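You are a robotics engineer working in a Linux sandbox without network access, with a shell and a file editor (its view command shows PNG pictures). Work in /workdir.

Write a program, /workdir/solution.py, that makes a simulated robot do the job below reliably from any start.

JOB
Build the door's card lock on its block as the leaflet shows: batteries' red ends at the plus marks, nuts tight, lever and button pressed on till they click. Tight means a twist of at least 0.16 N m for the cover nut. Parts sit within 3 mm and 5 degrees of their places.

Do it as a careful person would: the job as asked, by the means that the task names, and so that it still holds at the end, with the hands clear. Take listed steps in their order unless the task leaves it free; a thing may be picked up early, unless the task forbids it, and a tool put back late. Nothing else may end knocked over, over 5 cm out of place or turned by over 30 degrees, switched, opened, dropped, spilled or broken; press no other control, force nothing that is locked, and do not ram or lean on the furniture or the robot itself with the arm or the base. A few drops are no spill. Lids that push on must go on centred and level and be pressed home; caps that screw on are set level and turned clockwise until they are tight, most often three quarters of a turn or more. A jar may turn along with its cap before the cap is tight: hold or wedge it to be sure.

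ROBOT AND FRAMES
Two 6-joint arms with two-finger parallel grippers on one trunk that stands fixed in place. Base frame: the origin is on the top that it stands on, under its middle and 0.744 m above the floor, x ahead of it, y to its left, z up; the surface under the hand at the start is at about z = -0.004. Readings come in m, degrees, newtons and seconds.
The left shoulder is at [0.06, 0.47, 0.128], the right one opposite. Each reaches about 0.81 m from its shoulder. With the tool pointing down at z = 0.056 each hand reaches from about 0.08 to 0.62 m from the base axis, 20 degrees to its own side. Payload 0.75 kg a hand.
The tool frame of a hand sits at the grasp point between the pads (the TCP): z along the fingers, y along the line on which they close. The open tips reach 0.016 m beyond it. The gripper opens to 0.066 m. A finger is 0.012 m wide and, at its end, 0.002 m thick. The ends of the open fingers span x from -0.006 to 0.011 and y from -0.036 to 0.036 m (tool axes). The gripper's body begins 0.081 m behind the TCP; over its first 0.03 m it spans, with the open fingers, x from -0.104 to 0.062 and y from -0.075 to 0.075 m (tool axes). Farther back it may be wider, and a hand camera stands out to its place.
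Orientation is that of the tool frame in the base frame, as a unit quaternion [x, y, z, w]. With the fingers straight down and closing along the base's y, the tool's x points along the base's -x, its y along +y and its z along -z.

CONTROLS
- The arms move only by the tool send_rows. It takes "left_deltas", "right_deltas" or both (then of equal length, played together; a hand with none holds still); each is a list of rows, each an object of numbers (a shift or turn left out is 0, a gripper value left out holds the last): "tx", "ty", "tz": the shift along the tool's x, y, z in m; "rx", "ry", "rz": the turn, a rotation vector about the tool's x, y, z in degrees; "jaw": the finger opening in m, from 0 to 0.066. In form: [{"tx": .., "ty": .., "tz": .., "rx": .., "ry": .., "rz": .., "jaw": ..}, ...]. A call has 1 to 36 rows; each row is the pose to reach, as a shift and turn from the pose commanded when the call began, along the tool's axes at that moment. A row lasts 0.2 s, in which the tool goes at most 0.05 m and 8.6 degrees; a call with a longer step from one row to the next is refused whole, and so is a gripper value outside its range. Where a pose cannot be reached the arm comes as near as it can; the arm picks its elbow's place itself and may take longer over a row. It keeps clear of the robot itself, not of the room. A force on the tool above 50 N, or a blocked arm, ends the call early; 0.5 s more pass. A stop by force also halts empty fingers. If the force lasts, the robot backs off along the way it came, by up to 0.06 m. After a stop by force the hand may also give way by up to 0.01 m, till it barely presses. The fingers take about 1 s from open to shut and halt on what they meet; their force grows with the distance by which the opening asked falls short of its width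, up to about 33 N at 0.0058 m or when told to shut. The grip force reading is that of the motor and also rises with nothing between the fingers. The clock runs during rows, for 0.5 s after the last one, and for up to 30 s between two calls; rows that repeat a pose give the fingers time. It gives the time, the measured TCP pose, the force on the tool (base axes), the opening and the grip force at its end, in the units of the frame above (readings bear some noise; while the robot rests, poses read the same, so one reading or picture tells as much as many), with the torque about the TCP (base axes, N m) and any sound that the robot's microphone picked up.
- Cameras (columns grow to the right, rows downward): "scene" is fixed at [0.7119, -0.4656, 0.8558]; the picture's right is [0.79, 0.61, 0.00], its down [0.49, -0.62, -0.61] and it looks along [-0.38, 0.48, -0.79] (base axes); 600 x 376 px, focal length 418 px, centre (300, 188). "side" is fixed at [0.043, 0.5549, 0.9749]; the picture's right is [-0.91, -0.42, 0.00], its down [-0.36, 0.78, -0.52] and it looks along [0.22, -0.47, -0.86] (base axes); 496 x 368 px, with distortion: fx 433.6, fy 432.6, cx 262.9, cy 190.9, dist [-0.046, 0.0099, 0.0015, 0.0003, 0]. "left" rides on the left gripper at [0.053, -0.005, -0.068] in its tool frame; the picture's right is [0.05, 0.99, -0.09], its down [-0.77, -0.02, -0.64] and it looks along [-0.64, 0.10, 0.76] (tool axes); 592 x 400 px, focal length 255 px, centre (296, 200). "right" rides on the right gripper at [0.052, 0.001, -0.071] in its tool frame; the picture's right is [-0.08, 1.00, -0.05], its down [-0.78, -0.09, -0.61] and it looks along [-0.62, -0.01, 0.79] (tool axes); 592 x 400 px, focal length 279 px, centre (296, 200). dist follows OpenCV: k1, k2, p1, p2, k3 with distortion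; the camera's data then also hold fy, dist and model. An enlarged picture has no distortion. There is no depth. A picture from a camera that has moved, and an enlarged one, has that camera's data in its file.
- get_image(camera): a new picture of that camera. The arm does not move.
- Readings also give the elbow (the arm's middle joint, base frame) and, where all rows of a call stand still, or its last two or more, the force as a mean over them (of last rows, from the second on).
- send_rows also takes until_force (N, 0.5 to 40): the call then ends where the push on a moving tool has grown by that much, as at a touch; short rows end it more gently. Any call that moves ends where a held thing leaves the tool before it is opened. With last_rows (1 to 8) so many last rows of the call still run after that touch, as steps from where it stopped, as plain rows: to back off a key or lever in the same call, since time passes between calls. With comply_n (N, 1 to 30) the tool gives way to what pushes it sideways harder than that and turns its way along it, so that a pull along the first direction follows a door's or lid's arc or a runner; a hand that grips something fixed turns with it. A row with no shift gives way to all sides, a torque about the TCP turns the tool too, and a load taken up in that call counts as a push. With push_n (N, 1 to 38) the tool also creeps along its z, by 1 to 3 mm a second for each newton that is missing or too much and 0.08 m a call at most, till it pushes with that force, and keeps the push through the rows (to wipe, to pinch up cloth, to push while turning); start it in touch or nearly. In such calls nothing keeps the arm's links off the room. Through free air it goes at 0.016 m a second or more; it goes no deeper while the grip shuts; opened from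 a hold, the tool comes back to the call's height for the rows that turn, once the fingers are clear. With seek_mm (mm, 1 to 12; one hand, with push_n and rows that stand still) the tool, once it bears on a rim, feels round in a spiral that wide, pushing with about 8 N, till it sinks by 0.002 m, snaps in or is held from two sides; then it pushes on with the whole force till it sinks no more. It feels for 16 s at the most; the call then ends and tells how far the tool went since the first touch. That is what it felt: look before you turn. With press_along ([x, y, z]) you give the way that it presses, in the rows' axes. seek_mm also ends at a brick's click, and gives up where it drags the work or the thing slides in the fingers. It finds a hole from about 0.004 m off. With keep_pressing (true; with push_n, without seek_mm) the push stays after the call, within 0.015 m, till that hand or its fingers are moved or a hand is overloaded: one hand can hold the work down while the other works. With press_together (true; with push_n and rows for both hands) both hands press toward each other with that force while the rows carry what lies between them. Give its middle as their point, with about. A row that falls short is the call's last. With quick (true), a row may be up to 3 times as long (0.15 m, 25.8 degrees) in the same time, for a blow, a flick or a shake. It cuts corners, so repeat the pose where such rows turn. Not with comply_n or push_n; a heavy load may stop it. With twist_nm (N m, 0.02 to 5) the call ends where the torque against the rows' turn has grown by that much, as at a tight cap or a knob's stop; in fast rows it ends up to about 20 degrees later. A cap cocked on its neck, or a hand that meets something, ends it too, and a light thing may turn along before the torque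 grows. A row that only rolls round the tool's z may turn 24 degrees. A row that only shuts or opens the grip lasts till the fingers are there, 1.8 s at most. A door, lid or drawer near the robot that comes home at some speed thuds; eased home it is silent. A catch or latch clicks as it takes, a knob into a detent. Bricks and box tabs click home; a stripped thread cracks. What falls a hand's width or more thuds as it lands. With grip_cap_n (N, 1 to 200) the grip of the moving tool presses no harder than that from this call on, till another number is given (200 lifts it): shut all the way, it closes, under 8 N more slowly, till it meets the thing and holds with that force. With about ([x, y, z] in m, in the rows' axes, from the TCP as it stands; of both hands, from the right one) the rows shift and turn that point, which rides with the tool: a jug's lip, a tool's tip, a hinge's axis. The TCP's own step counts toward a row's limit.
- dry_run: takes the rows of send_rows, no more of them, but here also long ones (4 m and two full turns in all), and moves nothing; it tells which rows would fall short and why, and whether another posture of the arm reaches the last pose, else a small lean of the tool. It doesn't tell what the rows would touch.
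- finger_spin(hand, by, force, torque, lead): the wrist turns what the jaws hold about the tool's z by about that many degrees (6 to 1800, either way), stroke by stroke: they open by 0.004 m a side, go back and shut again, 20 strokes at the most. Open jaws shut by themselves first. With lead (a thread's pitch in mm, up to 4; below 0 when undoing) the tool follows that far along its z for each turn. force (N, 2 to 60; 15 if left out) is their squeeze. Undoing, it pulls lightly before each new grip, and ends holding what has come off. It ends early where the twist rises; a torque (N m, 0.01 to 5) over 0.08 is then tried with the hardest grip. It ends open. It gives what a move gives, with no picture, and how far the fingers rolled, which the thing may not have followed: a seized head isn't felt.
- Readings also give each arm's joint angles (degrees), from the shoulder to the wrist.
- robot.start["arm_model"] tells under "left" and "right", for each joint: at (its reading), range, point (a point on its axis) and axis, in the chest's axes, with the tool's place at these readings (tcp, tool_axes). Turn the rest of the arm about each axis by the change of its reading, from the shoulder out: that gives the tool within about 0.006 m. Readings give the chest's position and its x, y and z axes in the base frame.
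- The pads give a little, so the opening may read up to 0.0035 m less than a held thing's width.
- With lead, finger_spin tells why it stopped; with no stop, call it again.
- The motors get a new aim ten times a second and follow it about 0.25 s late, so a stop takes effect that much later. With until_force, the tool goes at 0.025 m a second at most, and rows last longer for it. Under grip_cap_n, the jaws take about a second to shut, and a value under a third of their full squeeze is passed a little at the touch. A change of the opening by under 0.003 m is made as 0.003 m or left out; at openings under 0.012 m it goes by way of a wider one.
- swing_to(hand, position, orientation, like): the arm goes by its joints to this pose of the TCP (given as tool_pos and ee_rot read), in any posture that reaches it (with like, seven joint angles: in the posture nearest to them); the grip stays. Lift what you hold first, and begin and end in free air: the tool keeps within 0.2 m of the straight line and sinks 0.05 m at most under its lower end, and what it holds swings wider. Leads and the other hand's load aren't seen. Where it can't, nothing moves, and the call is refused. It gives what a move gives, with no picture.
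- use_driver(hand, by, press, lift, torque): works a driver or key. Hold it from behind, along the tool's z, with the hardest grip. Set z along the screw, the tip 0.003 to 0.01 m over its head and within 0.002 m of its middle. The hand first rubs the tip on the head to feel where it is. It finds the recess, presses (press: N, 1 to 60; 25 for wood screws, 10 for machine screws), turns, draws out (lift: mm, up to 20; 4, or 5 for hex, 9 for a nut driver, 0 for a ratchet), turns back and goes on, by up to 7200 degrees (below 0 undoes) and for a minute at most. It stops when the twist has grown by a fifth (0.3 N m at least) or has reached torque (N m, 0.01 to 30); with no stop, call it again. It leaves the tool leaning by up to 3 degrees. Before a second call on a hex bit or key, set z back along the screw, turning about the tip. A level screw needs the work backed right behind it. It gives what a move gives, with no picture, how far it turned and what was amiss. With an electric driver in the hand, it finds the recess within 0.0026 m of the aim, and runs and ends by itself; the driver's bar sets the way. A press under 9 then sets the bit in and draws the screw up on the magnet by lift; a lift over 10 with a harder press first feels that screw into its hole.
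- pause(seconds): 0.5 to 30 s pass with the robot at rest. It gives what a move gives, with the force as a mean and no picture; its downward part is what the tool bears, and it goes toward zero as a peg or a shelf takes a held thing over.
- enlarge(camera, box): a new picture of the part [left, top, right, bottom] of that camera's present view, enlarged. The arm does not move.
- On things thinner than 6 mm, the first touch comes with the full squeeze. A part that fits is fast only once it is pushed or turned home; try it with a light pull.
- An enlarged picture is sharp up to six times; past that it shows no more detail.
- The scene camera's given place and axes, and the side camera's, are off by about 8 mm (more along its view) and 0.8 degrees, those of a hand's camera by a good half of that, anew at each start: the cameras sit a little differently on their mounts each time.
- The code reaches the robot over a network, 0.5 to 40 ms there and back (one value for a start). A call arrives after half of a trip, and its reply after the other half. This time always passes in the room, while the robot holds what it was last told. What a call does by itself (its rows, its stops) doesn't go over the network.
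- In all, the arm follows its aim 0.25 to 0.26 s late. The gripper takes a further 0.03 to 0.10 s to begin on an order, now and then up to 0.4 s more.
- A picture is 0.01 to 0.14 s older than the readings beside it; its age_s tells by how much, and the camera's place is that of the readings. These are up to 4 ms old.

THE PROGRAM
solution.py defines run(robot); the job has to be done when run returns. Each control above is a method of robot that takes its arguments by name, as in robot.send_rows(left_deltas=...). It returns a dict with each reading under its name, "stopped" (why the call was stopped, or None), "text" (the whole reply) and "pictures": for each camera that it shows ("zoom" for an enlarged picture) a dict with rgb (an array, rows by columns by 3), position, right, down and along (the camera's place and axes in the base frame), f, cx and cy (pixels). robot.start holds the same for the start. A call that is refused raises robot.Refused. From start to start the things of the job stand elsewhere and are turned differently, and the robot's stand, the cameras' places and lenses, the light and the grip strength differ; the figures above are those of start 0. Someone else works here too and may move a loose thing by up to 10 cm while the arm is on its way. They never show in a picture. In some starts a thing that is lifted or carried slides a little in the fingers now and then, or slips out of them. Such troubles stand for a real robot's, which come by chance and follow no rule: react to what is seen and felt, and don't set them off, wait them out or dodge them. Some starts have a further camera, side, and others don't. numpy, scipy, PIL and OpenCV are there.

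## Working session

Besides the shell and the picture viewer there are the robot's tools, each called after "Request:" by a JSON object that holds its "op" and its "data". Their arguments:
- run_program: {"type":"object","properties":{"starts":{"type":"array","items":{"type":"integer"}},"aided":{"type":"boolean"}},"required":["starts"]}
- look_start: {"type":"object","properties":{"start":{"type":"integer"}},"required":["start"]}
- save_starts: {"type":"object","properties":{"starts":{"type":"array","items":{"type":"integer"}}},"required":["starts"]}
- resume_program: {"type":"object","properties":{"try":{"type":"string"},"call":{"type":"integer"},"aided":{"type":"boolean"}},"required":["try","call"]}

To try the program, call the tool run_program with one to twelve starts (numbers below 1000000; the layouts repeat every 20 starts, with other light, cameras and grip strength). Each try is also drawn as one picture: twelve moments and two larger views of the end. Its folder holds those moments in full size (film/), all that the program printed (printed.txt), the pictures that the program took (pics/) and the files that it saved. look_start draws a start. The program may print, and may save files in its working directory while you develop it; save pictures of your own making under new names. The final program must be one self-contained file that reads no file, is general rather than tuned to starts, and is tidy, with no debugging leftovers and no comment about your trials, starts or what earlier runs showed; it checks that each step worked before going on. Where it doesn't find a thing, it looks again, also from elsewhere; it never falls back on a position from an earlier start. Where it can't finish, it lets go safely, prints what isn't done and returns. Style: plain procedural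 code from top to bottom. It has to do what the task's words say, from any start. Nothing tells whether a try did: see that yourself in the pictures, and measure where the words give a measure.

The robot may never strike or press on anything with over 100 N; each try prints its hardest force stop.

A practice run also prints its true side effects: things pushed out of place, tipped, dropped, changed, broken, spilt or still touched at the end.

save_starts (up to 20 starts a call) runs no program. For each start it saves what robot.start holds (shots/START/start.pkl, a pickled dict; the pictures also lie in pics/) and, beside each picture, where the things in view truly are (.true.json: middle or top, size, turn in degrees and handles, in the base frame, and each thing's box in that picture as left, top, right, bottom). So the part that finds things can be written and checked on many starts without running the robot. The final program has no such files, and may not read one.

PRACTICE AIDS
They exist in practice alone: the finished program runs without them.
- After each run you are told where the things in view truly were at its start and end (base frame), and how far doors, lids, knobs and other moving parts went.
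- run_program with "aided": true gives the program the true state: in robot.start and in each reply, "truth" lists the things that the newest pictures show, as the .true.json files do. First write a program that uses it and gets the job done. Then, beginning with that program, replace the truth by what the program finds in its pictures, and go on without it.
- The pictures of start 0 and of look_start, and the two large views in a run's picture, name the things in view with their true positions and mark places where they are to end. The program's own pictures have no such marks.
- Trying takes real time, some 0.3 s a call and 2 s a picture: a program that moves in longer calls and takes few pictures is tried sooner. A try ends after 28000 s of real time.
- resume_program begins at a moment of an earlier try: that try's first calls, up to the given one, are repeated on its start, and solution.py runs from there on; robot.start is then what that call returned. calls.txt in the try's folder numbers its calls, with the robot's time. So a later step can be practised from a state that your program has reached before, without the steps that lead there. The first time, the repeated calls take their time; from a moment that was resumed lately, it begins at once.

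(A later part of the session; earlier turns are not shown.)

```bash
cd /workdir && cat src/f_look.py src/g_plan.py
```

```text
# ---------------------------------------------------------------- looking through the hand cameras

def camera_at(arm):
    return tool_at(arm) @ arm['mount']


def view_pose(arm, spot, yaw, tilt, roll, far):
    """The tool's pose that has a spot at a distance in the part of the camera's view that the fingers leave free."""
    facing = turn(EZ, yaw) @ turn(EX, roll) @ turn(EY, tilt) @ DOWN
    return shift(spot - carry(facing @ arm['mount'], unit(np.array([0, -0.38, 1])) * far)) @ facing


def snap(arm, points=None, most=6.0):
    """A picture from the hand's camera; given points (base frame), enlarged to the part of the view that holds them."""
    robot, name, size = arm['robot'], arm['name'], arm['size']
    if points is None:
        return prepare(robot.get_image(camera=name)['pictures'][name])
    lens = {'f': arm['lens']['f'], 'centre': np.array([arm['lens']['cx'], arm['lens']['cy']])}
    at = np.clip(project(lens, carry(inverse(camera_at(arm)), points)), 0, size)
    half = size / 2 * np.clip((np.ptp(at, axis=0) / size).max(), 1 / most, 0.95)
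    middle = np.clip((at.min(0) + at.max(0)) / 2, half, size - half)
    return prepare(robot.enlarge(camera=name, box=[float(v) for v in (*(middle - half), *(middle + half))])['pictures']['zoom'])


def side_by_side(left, right):
    """Two adjoining pictures as one, with the brighter one dimmed to match the other."""
    a, b = left[:, -2:].astype(float), right[:, :2].astype(float)
    usable = (np.maximum(a, b) < 245) & (np.minimum(a, b) > 20)
    gain = np.median(a[usable] / b[usable]) if usable.any() else 1
    return np.hstack([left * min(1 / gain, 1), right * min(gain, 1)]).astype(np.uint8)


def panorama(arm):
    """The half of the camera's view that the fingers leave free, at twice the size."""
    width, height = (int(v) // 2 for v in arm['size'])
    left, right = (arm['robot'].enlarge(camera=arm['name'], box=[x, 0, x + width, height])['pictures']['zoom'] for x in (0, width))
    return prepare(dict(left, rgb=side_by_side(left['rgb'], right['rgb'])))


def around(points, margin):
    """The points, each pushed out by a margin along all three axes."""
    return (np.reshape(points, (-1, 1, 3)) + np.vstack([np.eye(3), -np.eye(3)]) * margin).reshape(-1, 3)


def finger_screen(arm):
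    return shape(*finger_pieces(arm['opening'], FINGER)), inverse(arm['mount']), 1.0 * MM


def find_mount(arm):
    """Corrects the camera's given place on the gripper from the look of the fingers."""
    fingers, given = shape(*finger_pieces(arm['opening'], FINGER[:2], (0, 1, 3, 4, 7))), inverse(arm['mount'])
    pictures = [snap(arm, around(carry(tool_at(arm), fingers['points']), 6 * MM), 2.0)]
    facing = frame(np.diag([1, -1, -1]), carry(given, (0, 0, 0.012)))
    tries = search(pictures[0], fingers, [shift(0, 0, d * MM) @ given for d in range(-20, 21, 2)], facing, 0.016, 0.5 * MM, keep=8)
    fits = [fit(pictures, fingers, pose, reach=2 * MM, prior=stiffness(10, 10, 0.4, 0.4), expected=given) for _, pose in tries]
    pose, share, _ = max(fits, key=lambda f: f[1], default=(given, 0, None))
    if share > 0.45:
        arm['mount'] = inverse(pose)
    return share > 0.45


def find_block(arm, picture, guess, radius, yaws):
    """The block's pose in the camera's frame, sought round a guess (base frame), with its share and firmness."""
    seen, screens = inverse(camera_at(arm)) @ guess, [finger_screen(arm)]
    tries = search(picture, BLOCK, [seen @ turn(EZ, yaw) for yaw in yaws], seen, radius, max(radius / 45, 1.5 * MM), screens, 6)
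    fits = [fit([picture], BLOCK, pose, screens, min(12 * MM, radius / 2)) for _, pose in tries]
    return max(fits, key=lambda f: f[1], default=(seen, 0, None))


def calibrate_arms(work):
    """Finds the joints' offsets, the shoulders' shifts and the block's pose that best explain all views of the block."""
    arms, first = list(work['arms'].values()), work['block']

    def misses(x):
        for arm, y in zip(arms, x[:18].reshape(2, 9)):
            arm['offsets'], arm['base'] = y[:6], y[6:] * MM
        work['block'] = nudge(first, np.r_[x[18:21] * MM, 0, 0, np.radians(x[21])])
        steps = np.array([gap(work['block'], tool_at(arm, q) @ arm['mount'] @ seen) for arm, q, seen in work['views']])
        steps = steps / np.r_[[0.7 * MM] * 3, np.radians([0.3, 0.3, 0.15])]
        return np.r_[steps.ravel(), x[:18] / np.tile([0.7, 0.7, 0.7, 2.5, 2.5, 3, 2, 2, 1.5], 2)]

    start = np.r_[np.concatenate([np.r_[arm['offsets'], arm['base'] / MM] for arm in arms]), np.zeros(4)]
    misses(least_squares(misses, start, loss='soft_l1', f_scale=2).x)

# ---------------------------------------------------------------- choosing holds and ways

FINGER_TIP, PAD_MIDDLE, PAD_HALF = 16 * MM, 3 * MM, 6 * MM
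PICK_RISE, APPROACH_GAP, RELEASE_GAP = 48 * MM, 13 * MM, 5 * MM
TILTS = tuple(range(-56, 57, 8))


def body_of(item):
    return PARTS[item['kind']]['body']


def middle_of(kind, pose):
    return carry(pose, np.array(PARTS[kind]['middle']) * MM)


def hand_of(opening):
    return hand_bulk(round(min(opening, OPEN) / MM))


def obstacles(work, skip=()):
    """The shapes and poses of all that stands on the table, but for the items to skip."""
    fixed = [(body, work['board']) for body in (BOARD, TABLE, FIXTURES, LEAFLET)] + [(BLOCK, work['block']), (ROBOT_FEET, np.eye(4))]
    loose = [item for item in work['items'] if item['pose'] is not None and not any(item is other for other in skip)]
    return fixed + [(body_of(item), item['pose']) for item in loose]


def on_board(work, points):
    """How far inside the board's edge each point lies, seen from above."""
    return -outside(carry(inverse(work['board']), np.reshape(points, (-1, 3))) * (1, 1, 0), {'planes': BOARD['planes'][:, :4]})


def rested(work, kind, pose):
    """The pose raised or lowered till the part touches the board or the table."""
    points = carry(pose, PARTS[kind]['body']['points'])
    ground = work['board'][2, 3] + np.where(on_board(work, points) > 0, BOARD_TOP, TABLE_TOP) * MM
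    return shift(0, 0, (ground - points[:, 2]).max()) @ pose


def hold_pose(grip, yaw, tilt):
    """The tool's pose in the part's frame, leaning by tilt about the line on which the fingers close."""
    slant = np.radians(tilt)
    depth = max((grip['at'][2] - grip['low'] - PAD_HALF * abs(np.sin(slant))) / max(np.cos(slant), 0.5), 3 * MM)
    return shift(grip['at']) @ turn(EZ, yaw) @ turn(EY, tilt) @ DOWN @ shift(-PAD_MIDDLE, 0, depth - FINGER_TIP)


def drawn_back(hold, pose, ground):
    """A hold on a tipped part at a pose, drawn back till the fingertips clear the ground."""
    corners = carry(pose @ hold, [(PAD_MIDDLE + x, 0, FINGER_TIP) for x in (-PAD_HALF, PAD_HALF)])
    return hold @ shift(0, 0, min(corners[:, 2].min() - ground - 0.8 * MM, 0) / max(-(pose @ hold)[2, 2], 0.5))


def lifted(tool, height):
    """The tool's pose moved up, as nearly straight as the plane between the fingers allows."""
    return shift(unit(EZ - tool[:3, 1] * tool[2, 1]) * height) @ tool


def strain(arm, tool, rise, roll=0):
    """A cost for the arm's posture at a pose and at a rise above it; infinite if one is out of reach or leaves no room to roll."""
    cost = (angle(tool[:3, 2], -EZ) / 25) ** 2
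    for pose in (tool, lifted(tool, rise)):
        q = joints_for(arm, pose)
        if min(joint_room(q), JOINT_HIGH[5] - arm['sense'] * q[5] - roll) < 2:
            return np.inf
        cost += (max(58 - q[2], 0) / 18) ** 2 + (max(20 - min((q - JOINT_LOW).min(), (JOINT_HIGH - q).min()), 0) / 18) ** 2
    return cost


def squeeze(tool, opening, things):
    """A cost for how little room the hand has at a pose and on its way up; infinite if it would touch."""
    hand = hand_of(opening)
    if clearance(hand, tool, things, 1 * MM) < 0.2 * MM:
        return np.inf
    room = min(clearance(hand, lifted(tool, height), things, 7 * MM) for height in (6 * MM, 20 * MM, 40 * MM))
    return np.inf if room < 0.5 * MM else (7 - room / MM) ** 2 / 8


def cheapest(options):
    """The best of some options (cost, further cost, choice); the further cost is a function, called only where it can matter."""
    best = (np.inf, None)
    for cost, further, choice in sorted(options, key=lambda option: option[0]):
        if cost >= best[0]:
            break
        best = min(best, (cost + further(), choice), key=lambda pair: pair[0])
    return best


def seats_for(work, item, goal, hold):
    """The poses that count as the goal, with a cost for each: turned by the part's symmetry, and leaning where that may be."""
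    turned = [goal['pose'] @ turn(EZ, yaw) for yaw in range(0, 360, PARTS[item['kind']]['period'] or 15)]
    leaning = [(1 + (by / 16) ** 2, rested(work, item['kind'], pose @ turn(hold[:3, 1], by))) for pose in turned for by in goal.get('leans', ())]
    return [(0, pose) for pose in turned] + leaning


def best_seat(work, arm, item, goal, hold, width):
    """The best pose in which to put down a part that is held like this, with its cost."""
    nested = [other for other in work['items'] if item['kind'] == 'battery' and other['step'] is not None]
    things = obstacles(work, [item] + nested)
    return cheapest([(cost + strain(arm, pose @ hold, goal['hover'], goal.get('roll', 0)), functools.partial(squeeze, pose @ hold, width + RELEASE_GAP, things), pose)
                     for cost, pose in seats_for(work, item, goal, hold)])


def best_move(work, item, start, goal):
    """The best way to carry a part from a pose to a goal, with its cost: the arm, the grip and the tool's pose on the part."""
    things, period, known, options = obstacles(work, [item]), PARTS[item['kind']]['period'] or 15, {}, []
    ground, tipped = carry(start, body_of(item)['points'])[:, 2].min(), start[2, 2] < 0.7

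    def further(arm, grip, hold, key):
        if key not in known:
            known[key] = best_seat(work, arm, item, goal, hold, grip['width'])[0]
        return known[key] + (squeeze(start @ hold, grip['width'] + APPROACH_GAP, things) if known[key] < np.inf else 0)

    for grip in PARTS[item['kind']]['grips']:
        for yaw in grip['yaws']:
            if tipped and abs((start @ turn(EZ, yaw))[2, 1]) > 0.2:
                continue
            for tilt in goal.get('tilts', TILTS):
                hold = drawn_back(hold_pose(grip, yaw, tilt), start, ground) if tipped else hold_pose(grip, yaw, tilt)
                for arm in work['arms'].values():
                    later = functools.partial(further, arm, grip, hold, (arm['name'], grip['width'], tilt, yaw % period))
                    options.append((strain(arm, start @ hold, PICK_RISE), later, (arm, grip, hold)))
    return cheapest(options)


def free_spots(work, item, tip=0):
    """Poses in which the part would rest on the flat, upright or tipped, clear of all else and within the reach of both arms."""
    kind, body = item['kind'], body_of(item)
    things = [thing for thing in obstacles(work, [item]) if thing[0] is not BOARD and thing[0] is not TABLE]
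    places = [(x, y) for x in np.arange(0.13, 0.36, 0.015) for y in np.arange(-0.12, 0.121, 0.03)]
    spots = []
    for yaw in range(0, 360 if tip else PARTS[kind]['period'] or 1, 45):
        found, facing = [], turn(EZ, heading(work['block'][:3, 0]) + yaw) @ turn(EY, tip)
        for x, y in sorted(places, key=lambda p: np.hypot(p[0] - 0.24, p[1] / 2)):
            pose = rested(work, kind, shift(x, y, 0) @ facing @ shift(-body['middle']))
            inside = on_board(work, carry(pose, body['points']))
            flat = inside.min() > 2 * MM or inside.max() < -15 * MM
            apart = all(np.linalg.norm(pose[:3, 3] - other[:3, 3]) > 0.05 for other in found)
            if flat and apart and len(found) < 3 and clearance(body, pose, things) > 18 * MM:
                found.append(pose)
        spots += found
    return spots


def best_way(work, item, start, goal):
    """The best way from a pose to a goal, straight or by way of standing on a free spot: its cost, its first move and where that ends."""
    best = (*best_move(work, item, start, goal), goal)
    if best[0] > 9:
        leans = (-24, -12, 12, 24) if start[2, 2] < 0.7 and item['kind'] != 'spindle' else ()
        onward = [(best_move(work, item, pose, goal)[0], pose) for pose in free_spots(work, item)]
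        for later, pose in sorted(onward, key=lambda pair: pair[0]):
            if later + 4 < best[0]:
                stop = {'pose': pose, 'hover': 30 * MM, 'leans': leans}
                cost, move = best_move(work, item, start, stop)
                best = min(best, (cost + later + 3, move, stop), key=lambda way: way[0])
    return best


def plan_move(work, item, goal):
    """The next carry that brings a part towards its goal, or None: the arm, the grip, the tool's pose on the part and where it ends.

    A tipped part that is hard to right as it lies is first laid down elsewhere."""
    best = best_way(work, item, item['pose'], goal)
    if best[0] > 22 and item['pose'][2, 2] < 0.7:
        for pose in free_spots(work, item, PARTS[item['kind']].get('tips', [0])[0]):
            stop = {'pose': pose, 'hover': 30 * MM, 'tilts': range(-160, 161, 8)}
            cost, move = best_move(work, item, item['pose'], stop)
            if cost + 15 < best[0]:
                best = min(best, (cost + best_way(work, item, pose, goal)[0] + 3, move, stop), key=lambda way: way[0])
    return (*best[1], best[2]) if best[0] < np.inf else None


def raised(arm, q, height):
    """A posture that holds the hand higher by about so much."""
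    straight_up = joints_for(arm, shift(0, 0, height) @ tool_at(arm, q))
    if joint_room(straight_up) > 8:
        return straight_up
    back = np.degrees(height / np.linalg.norm(tool_at(arm, q)[:2, 3] - arm['shoulder'][:2]))
    return np.clip(q + (0, -back, 0, 0, back, 0), JOINT_LOW, JOINT_HIGH)


def rise(arm, height):
    """Takes the hand up, as straight as the arm allows."""
    try:
        glide(arm, lifted(tool_at(arm), height), 0.008, free=False)
    except Trouble:
        follow(arm, sweep(arm, arm['q'], raised(arm, arm['q'], height)), free=False)


def travel(work, arm, goal):
    """Takes the hand to a pose by a way that keeps it and its load clear of everything."""
    other = next(a for a in work['arms'].values() if a is not arm)
    things = obstacles(work, [arm['held']['item']] if arm['held'] else []) + [(hand_of(OPEN), tool_at(other))]
    bodies = [(hand_of(max(arm['opening'], arm['jaw'])), np.eye(4))]
    if arm['held']:
        bodies.append((body_of(arm['held']['item']), arm['held']['pose']))

    def room(q):
        return min(clearance(body, tool_at(arm, q) @ place, things, 20 * MM) for body, place in bodies)

    if arm['lost'] and room(arm['q']) > 10 * MM:
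        regain_track(arm)
    arm['trim'] = np.eye(4)
    start, end = arm['q'], joints_for(arm, goal)
    if joint_room(end) < 0:
        raise Trouble('a pose is out of reach')
    need, routes = min(20 * MM, 0.9 * room(start), 0.9 * room(end)), []
    for first, last in ((0, 0), (0, 0.06), (0.06, 0), (0.06, 0.06), (0.12, 0.06), (0.06, 0.12), (0.12, 0.12), (0.2, 0.2)):
        stops = [start] + [raised(arm, q, height) for q, height in ((start, first), (end, last)) if height] + [end]
        path = [q for a, b in zip(stops, stops[1:]) for q in sweep(arm, a, b)]
        routes.append((min(map(room, path)), path))
        if routes[-1][0] >= need:
            break
    least, path = max(routes, key=lambda route: route[0])
    if least < min(need, 4 * MM):
        raise Trouble('there is no clear way for the hand')
    if follow(arm, path)['stopped']:
        raise Trouble('the hand met something on its way')
    arm['parked'] = False


def parking_pose(arm):
    return shift(0.29, 0.42 * arm['side'], 0.21) @ turn(EZ, -20 * arm['side']) @ DOWN


def park(work, arm):
    if not arm.get('parked'):
        travel(work, arm, parking_pose(arm))
        arm['parked'] = True


def take_turn(work, arm):
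    """Gets the other arm out of this one's way."""
    park(work, next(a for a in work['arms'].values() if a is not arm))
```

```bash
cd /workdir && cat src/h_find.py src/j_start.py
```

```text
# ---------------------------------------------------------------- finding the loose parts

SURVEY = ((0.14, 0.25, -10, 0), (0.25, 0.25, 3, 0), (0.37, 0.25, 12, 0), (0.51, 0.25, 25, 0),
          (0.32, 0.42, 12, -50), (0.2, 0.1, 22, -75), (0.42, 0.08, 30, -50), (0.5, 0.45, 20, 0))


def survey_pose(arm, spot, slant, yaw):
    """The tool's pose that has a spot in the middle of the camera's free half, looking along a heading at a slant from straight down."""
    facing = turn(EZ, yaw) @ turn(EY, -slant - 19) @ frame(np.column_stack([EY, EX, -EZ]), (0, 0, 0))
    return shift(spot) @ facing @ shift(0, 0.107, -0.312) @ inverse(arm['mount'])


def squared(kind, pose):
    """The same pose, with a round part's free turn chosen so that its y axis lies level."""
    if kind == 'battery':
        side = unit(np.cross(EZ, pose[:3, 0]))
        upright = np.column_stack([pose[:3, 0], side, np.cross(pose[:3, 0], side)])
        return frame(upright, middle_of(kind, pose)) @ shift(-np.array(PARTS[kind]['middle']) * MM)
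    if PARTS[kind]['period'] == 0 and pose[2, 2] < 0.98:
        return pose @ turn(EZ, wrap(heading(pose[2, :2]), 180))
    return pose


def nearest_turn(kind, pose, like):
    """Of the poses that look the same as this one, that which is nearest to another."""
    period, apart = PARTS[kind]['period'], heading((inverse(pose) @ like)[:2, 0])
    return pose @ turn(EZ, period * round(apart / period) if period else apart)


def postures(work, kind, spot):
    """The poses in which a part can rest with its middle over a spot."""
    part, turns = PARTS[kind], []
    for rest, period in [(np.eye(4), part['period'])] + [(turn(EX, by), 360) for by in part.get('tips', ())]:
        turns += [turn(EZ, yaw) @ rest for yaw in np.arange(0, period or 1, np.clip(0.25 / part['body']['radius'], 3, 15))]
    inside = on_board(work, spot + np.array([0 * EX, EX, EY]) * MM)
    if -part['body']['radius'] - 10 * MM < inside[0] < 12 * MM:
        edge = np.cross(np.r_[inside[1:] - inside[0], 0], EZ)
        turns += [turn(edge, by) @ rest for by in part.get('overhangs', ()) for rest in turns if rest[2, 2] > 0.999]
    return [rested(work, kind, shift(spot) @ rest @ shift(-np.array(part['middle']) * MM)) for rest in turns]


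def screens_for(work, arm, spot, skip):
    """What may hide a spot from the hand's camera, with poses in the camera's frame."""
    camera = camera_at(arm)
    sight = np.linspace(spot, camera[:3, 3], 12)
    near = [(body, pose) for body, pose in obstacles(work, skip)
            if body is not BOARD and body is not TABLE and outside(carry(inverse(pose), sight), body).min() < 0.07]
    return [finger_screen(arm)] + [(body, inverse(camera) @ pose, 0.0) for body, pose in near]


def settled(work, kind, pose):
    """The pose in which a part comes to rest from about this one, or None if it would fall far over."""
    points, middle = carry(pose, PARTS[kind]['body']['points']), middle_of(kind, pose)
    ground = np.full(len(points), work['board'][2, 3] + TABLE_TOP * MM)
    for body, place in ((BOARD, work['board']), (BLOCK, work['block']), (FIXTURES, work['board']))[:2 if kind == 'spindle' else 3]:
        for planes in body['planes']:
            top = place[2, 3] + planes[planes[:, 2].argmax(), 3]
            over = outside(carry(inverse(place), points), {'planes': planes[None, planes[:, 2] == 0]}) < 0
            ground = np.where(over & (points[:, 2] > top - 6 * MM), np.maximum(ground, top), ground)
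    levers = np.c_[np.ones(len(points)), points[:, :2] - middle[:2]]
    lowest = linprog([1, 0, 0], -levers / MM, (points[:, 2] - ground) / MM, bounds=[(-0.01, 0.01), (-0.2, 0.2), (-0.2, 0.2)])
    if not lowest.success or np.abs(lowest.x[1:]).max() > 0.199:
        return None
    rise, slope_x, slope_y = lowest.x
    return shift(middle + rise * EZ) @ lean(EZ, np.array([-slope_x, -slope_y, 1])) @ shift(-middle) @ pose


def hue_at(picture, pixels):
    """The names of the hues at some pixels; 'glare' where the picture is burnt out."""
    hues, tones = (sample(picture[key], pixels[None])[0] for key in ('hues', 'tones'))
    nearest = np.linalg.norm(hues[:, None] - np.array(list(HUES.values())), axis=2).argmin(1)
    return np.where(tones.min(1) > 0.6 * picture['tones'][::8, ::8].max(), 'glare', np.array(list(HUES))[nearest])


def paint_share(picture, kind, seen):
    """How well a part at this pose (camera frame) has its colours, from 0 to 1."""
    names = [(hue_at(picture, project(picture, carry(seen, points))), hue) for hue, points in PAINT[kind]]
    return np.mean([min(1.5 * np.mean(found == hue) + 0.9 * np.mean(found == 'glare'), 1) for found, hue in names])


def likeness(picture, kind, seen, screens):
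    """A score up to 1 for how well a picture shows a part's edges and colours at this pose (camera frame)."""
    return support(picture, PARTS[kind]['body'], seen, screens) * (0.4 + 0.6 * paint_share(picture, kind, seen))


def fit_loose(picture, kind, pose, camera, screens, reach, tilt):
    """Fits a part that rests at about this pose (base frame), give or take a tilt.  Gives its pose and a score up to 1."""
    body, seen = PARTS[kind]['body'], inverse(camera) @ pose
    seen = fit([picture], body, seen, screens, reach, stiffness(10, 1.5, 15, tilt, camera[2, :3], seen[:3, :3] @ body['middle']))[0]
    return squared(kind, camera @ seen), likeness(picture, kind, seen, screens)


def look_for(work, picture, camera, kind, spot, radius, screens):
    """The best fit of a part within a radius of a spot: its pose and score."""
    poses, eye = postures(work, kind, spot), inverse(camera)
    ground = eye @ shift(middle_of(kind, poses[0]))
    cell = max(0.8 * MM, PARTS[kind]['body']['radius'] / 60, ground[2, 3] / picture['f'], radius / 40)
    by_tilt, fits = {}, []
    for match, pose in search(picture, PARTS[kind]['body'], [eye @ pose for pose in poses], ground, radius, cell, screens, None):
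        by_tilt.setdefault(round(angle(pose[:3, 2], eye[:3, 2])), []).append((match, pose))
    for tries in by_tilt.values():
        for _, pose in sorted(tries[:10], key=lambda t: -t[0] * (0.4 + 0.6 * paint_share(picture, kind, t[1])))[:3]:
            fits.append(fit_loose(picture, kind, rested(work, kind, camera @ pose), camera, screens, max(3 * MM, 2 * cell), 5))
    return max(fits, key=lambda f: f[1], default=(None, 0))


def at_height(eye, points, height):
    """Where the sight lines to some points pass a height."""
    return eye + (points - eye) * (height - eye[2]) / (points[..., 2:] - eye[2])


def behind(eye, points, body, pose, margin):
    return hidden(carry(inverse(pose), points), carry(inverse(pose), eye), body, margin)


def new_view(work, arm, picture):
    """A picture with those of its edges that nothing known accounts for, as points on the board's plane with their grain."""
    camera, field = camera_at(arm), grain(picture['tones'], np.ones((1, 1)))
    rows, columns = 2 * np.array(np.nonzero(np.linalg.norm(field[::2, ::2], axis=2) > 0.4))
    sights = np.c_[(np.c_[columns, rows] - picture['centre']) / picture['f'], np.ones(len(rows))]
    eye, fingers = camera[:3, 3], (finger_screen(arm)[0], tool_at(arm))
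    points = at_height(eye, carry(camera, sights), work['board'][2, 3] + BOARD_TOP * MM)
    stray = (np.abs(points[:, :2] - (0.36, 0)) < (0.33, 0.6)).all(1)
    stray &= (on_board(work, points) > 7 * MM) | ~behind(eye, points, BOARD, work['board'], 4 * MM)
    cramped = (np.abs(rows / len(field) - 0.5) > 0.42) | (np.abs(sights[:, 0]) > 0.85) | behind(eye, points, *fingers, 7 * MM)
    view = {'picture': picture, 'arm': dict(arm), 'eye': eye, 'points': points, 'stray': stray, 'sightings': [], 'tried': {},
            'grain': field[rows, columns] @ (1, 1j), 'worth': np.where(cramped, 0.25, 1)}
    for body, pose in [fingers] + obstacles(work)[2:]:
        account_for(view, body, pose, (12 if body is ROBOT_FEET else 2 if body is fingers[0] else 5) * MM)
    return view


def account_for(view, body, pose, margin):
    stray = view['stray']
    stray[stray] = ~behind(view['eye'], view['points'][stray], body, pose, margin)


def busiest(view, tried):
    """The untried point round which stray edges crowd the most in more than one direction, and how much they do."""
    points, grains, worth = (view[key][view['stray']] for key in ('points', 'grain', 'worth'))
    if len(points) < 8:
        return 0, None
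    near = cKDTree(points[::4]).sparse_distance_matrix(cKDTree(points), 14 * MM, output_type='coo_matrix').astype(bool).tocsr()
    crowd = (near @ np.abs(grains) - np.abs(near @ grains)) * worth[::4]
    for point in tried:
        crowd *= np.linalg.norm(points[::4] - point, axis=1) > 22 * MM
    return crowd.max(), points[::4][crowd.argmax()]


def identify(work, view, point, kinds):
    """Which of these kinds of part is seen towards a point on the board's plane: its score, kind and pose."""
    picture, camera, best = view['picture'], camera_at(view['arm']), (0, None, None)
    points, grains = view['points'][view['stray']], view['grain'][view['stray']]
    near = np.linalg.norm(points - point, axis=1) < 24 * MM
    hues = hue_at(picture, project(picture, carry(inverse(camera), point + dots(range(-30, 31, 3), range(-30, 31, 3), 0))))
    screens = screens_for(work, view['arm'], point, ())
    for kind in kinds:
        body, hue = PARTS[kind]['body'], PAINT[kind][0][0]
        if (hues == hue).sum() >= 2 or hue == 'plain':
            spot = at_height(view['eye'], point, point[2] + PARTS[kind]['middle'][2] * MM)
            pose, score = look_for(work, picture, camera, kind, spot, body['radius'], screens)
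            if score > 0.1 and np.linalg.norm((middle_of(kind, pose) - spot)[:2]) > 5 * MM:
                again = look_for(work, picture, camera, kind, middle_of(kind, pose), 10 * MM, screens)
                pose, score = max((pose, score), again, key=lambda f: f[1])
            if score > best[0]:
                own = behind(view['eye'], points, body, pose, 4 * MM)
                crowd = np.abs(grains[own]).sum() - abs(grains[own].sum())
                best = max(best, (score * min(own[near].mean() / 0.8, 1) * min(crowd / 30, 1), kind, pose), key=lambda b: b[0])
    return best


def missing(work):
    return [item for item in work['items'] if item['pose'] is None]


def book(work, views, sighting, strictness=1.0):
    """Takes a sighting for a missing part, if it is good enough and its place is not taken.  Says whether it did."""
    score, kind, pose = sighting
    item = next((item for item in missing(work) if item['kind'] == kind), None)
    solid = [(body, place) for body, place in obstacles(work)[2:] if body is not FIXTURES or kind != 'spindle']
    if item is None or score < strictness * SURE[kind] or clearance(body_of(item), pose, solid, 0) < -4 * MM:
        return False
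    item['pose'], item['measured'] = pose, 0
    for view in views:
        account_for(view, body_of(item), pose, 7 * MM)
    return True


def study_views(work, views, strictness):
    """Books the missing parts that these views show.  The small plain ones, which a bit of another part may mimic, come last."""
    stand = carry(work['board'], np.r_[SPINDLE_STAND, 0] * MM)
    for view in views:
        if not view['tried'] and any(item['kind'] == 'spindle' for item in missing(work)):
            screens = screens_for(work, view['arm'], stand, ())
            pose, score = look_for(work, view['picture'], camera_at(view['arm']), 'spindle', stand, 4 * MM, screens)
            book(work, views, (score, 'spindle', pose))
    for small in (False, True):
        while kinds := sorted({item['kind'] for item in missing(work) if (item['kind'] in ('spindle', 'nut', 'button')) == small}):
            (crowd, point), view = max(((busiest(view, view['tried'].setdefault(small, [])), view) for view in views), key=lambda pair: pair[0][0])
            if crowd < 10:
                break
            view['tried'][small].append(point)
            view['sightings'].append(identify(work, view, point, kinds))
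            book(work, views, view['sightings'][-1])
        for sighting in sorted((sighting for view in views for sighting in view['sightings']), key=lambda sighting: -sighting[0]):
            book(work, views, sighting, strictness)


def reachable_view(arm, spot):
    """A survey pose for a spot that this arm reaches, or None."""
    poses = (survey_pose(arm, spot, slant, yaw * arm['side']) for yaw in (0, -45, -90, 45) for slant in (5, 15, -8, 28))
    return next((pose for pose in poses if joint_room(joints_for(arm, pose)) > 5), None)


def find_parts(work, last_seen=None):
    """Looks over the table till no part is missing, beginning where one was last seen."""
    stops = [(arm, np.array([x, y * arm['side'], 0]), slant, yaw * arm['side'])
             for some in (SURVEY[:4], SURVEY[4:]) for arm in work['arms'].values() for x, y, slant, yaw in some]
    if last_seen is not None:
        stops.sort(key=lambda stop: np.linalg.norm(stop[1] - last_seen) + (stop[1][1] * last_seen[1] < 0))
    stops = [(arm, survey_pose(arm, *rest)) for arm, *rest in stops]
    if last_seen is not None:
        stops.insert(0, (stops[0][0], reachable_view(stops[0][0], last_seen * (1, 1, 0))))
    views = []
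    for count, (arm, pose) in enumerate(stops, 1):
        if pose is None or joint_room(joints_for(arm, pose)) < 0:
            continue
        take_turn(work, arm)
        arm['jaw'] = OPEN
        travel(work, arm, pose)
        views.append(new_view(work, arm, panorama(arm)))
        if last_seen is not None or count >= 8:
            study_views(work, views, 0.7 if count > 2 else 0.85)
        if not missing(work):
            return
    study_views(work, views, 0.5)


def look_from_elsewhere(work, arm, spot):
    """Moves the hand to where it sees a spot from near by, and from another side than now."""
    things, eye, options = obstacles(work), camera_at(arm)[:3, 3], []
    for pose in (view_pose(arm, spot, yaw, tilt, 0, 0.18) for yaw in range(0, 360, 30) for tilt in (-30, -15, 0)):
        if angle((pose @ arm['mount'])[:3, 3] - spot, eye - spot) > 15:
            effort = strain(arm, pose, 0) + np.abs(joints_for(arm, pose) - arm['q']).max() / 60
            options.append((effort, functools.partial(squeeze, lifted(pose, -12 * MM), OPEN, things), pose))
    pose = cheapest(options)[1]
    if pose is None:
        raise Trouble('there is no place to look from')
    take_turn(work, arm)
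    arm['jaw'] = OPEN
    travel(work, arm, pose)


def measure(work, arm, item):
    """Looks at a loose part from where the hand is and updates its pose.  Says whether it is there."""
    kind, camera = item['kind'], camera_at(arm)
    spot = middle_of(kind, item['pose'])
    picture, screens = snap(arm, around(carry(item['pose'], body_of(item)['points']), 12 * MM)), screens_for(work, arm, spot, [item])
    fits = [fit_loose(picture, kind, item['pose'], camera, screens, 2.5 * MM, 3)]
    if fits[0][1] < 0.9 * item['measured'] or not item['measured']:
        fits.append(look_for(work, picture, camera, kind, spot, 15 * MM, screens))
    pose, score = max(fits, key=lambda f: f[1])
    twins = [fit_loose(picture, kind, pose @ turn(EZ, by), camera, screens, 2.5 * MM, 3) for by in PARTS[kind].get('twins', ())]
    pose, score = max([(pose, score)] + [twin for twin in twins if twin[1] > score + 0.05 * item['measured']], key=lambda f: f[1])
    if score < 0.7 * SURE[kind]:
        return False
    at_rest = settled(work, kind, pose)
    if at_rest is not None:
        at_rest, rest_score = fit_loose(picture, kind, at_rest, camera, screens, 2.5 * MM, 0.15)
        pose = at_rest if rest_score > 0.8 * score else pose
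    item['pose'], item['measured'] = squared(kind, nearest_turn(kind, pose, item['pose'])), score
    return True

# ---------------------------------------------------------------- getting to know the arms and the block

def study_block(work, arm):
    """Looks at the block from several sides, to find it and the errors in this arm's readings."""
    side, count = arm['side'], 0
    for x, yaw, tilt, roll, far in ((60, -10, -10, 0, 0.29), (60, -70, -20, 0, 0.26), (100, -120, -5, 10, 0.24), (80, -30, -30, -15, 0.24),
                                    (90, 30, 0, -15, 0.24), (70, -40, 0, -20, 0.21), (110, 150, 25, 0, 0.22), (110, -170, 20, 15, 0.22)):
        q = joints_for(arm, view_pose(arm, carry(work['block'], (-side * x * MM, 0, 0)), yaw * side, tilt, roll * side, far))
        if joint_room(q) < 0:
            continue
        follow(arm, sweep(arm, arm['q'], q))
        known = bool(work['views'])
        seen, share, _ = find_block(arm, snap(arm), work['block'], 0.04 if known else 0.13, range(-8, 9, 2) if known else range(-21, 22, 3))
        if share > 0.42:
            if not known:
                pose = camera_at(arm) @ seen
                work['block'] = shift(pose[:3, 3]) @ turn(EZ, heading(pose[:3, 0]))
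            work['views'].append((arm, arm['q'], seen))
            calibrate_arms(work)
            count += 1
    arm['parked'] = False
    if count < 2:
        raise Trouble('the block was not found')


def get_ready(work):
    """Finds each hand camera's true place, the errors of the arms and the block."""
    for arm in work['arms'].values():
        follow(arm, sweep(arm, arm['q'], joints_for(arm, parking_pose(arm))))
        find_mount(arm)
    for arm in work['arms'].values():
        study_block(work, arm)
        work['board'] = work['block']
        park(work, arm)


# ---------------------------------------------------------------- the job

ATTEMPTS = 8


def clear_hands(work):
    for arm in work['arms'].values():
        for _ in range(3):
            with contextlib.suppress(Trouble):
                clear_hand(work, arm)
                break


def see_through(work, step):
    """Does a step, beginning it afresh after each trouble."""
    for attempts_left in range(ATTEMPTS, 0, -1):
        try:
            return do_step(work, step)
        except Trouble as trouble:
            if attempts_left == 1:
                raise
            print(f'Once more: {trouble}.')
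            clear_hands(work)


def run(robot):
    about = shift(0.4, 0.03, 0.052) @ turn(EZ, -90)
    work = {'arms': {name: new_arm(robot, name) for name in ('left', 'right')}, 'views': [], 'block': about, 'board': about,
            'items': [{'kind': step['kind'], 'pose': None, 'step': None, 'measured': 0, 'last seen': None} for step in STEPS]}
    to_do = list(STEPS)
    try:
        get_ready(work)
        find_parts(work)
        while to_do:
            see_through(work, to_do[0])
            to_do.pop(0)
        print('The lock is built.')
    except Trouble as trouble:
        print(f"Stopped because {trouble}.  Not fitted: {', '.join(step['kind'] for step in to_do)}.")
        clear_hands(work)
    for arm in work['arms'].values():
        with contextlib.suppress(Trouble):
            park(work, arm)
```

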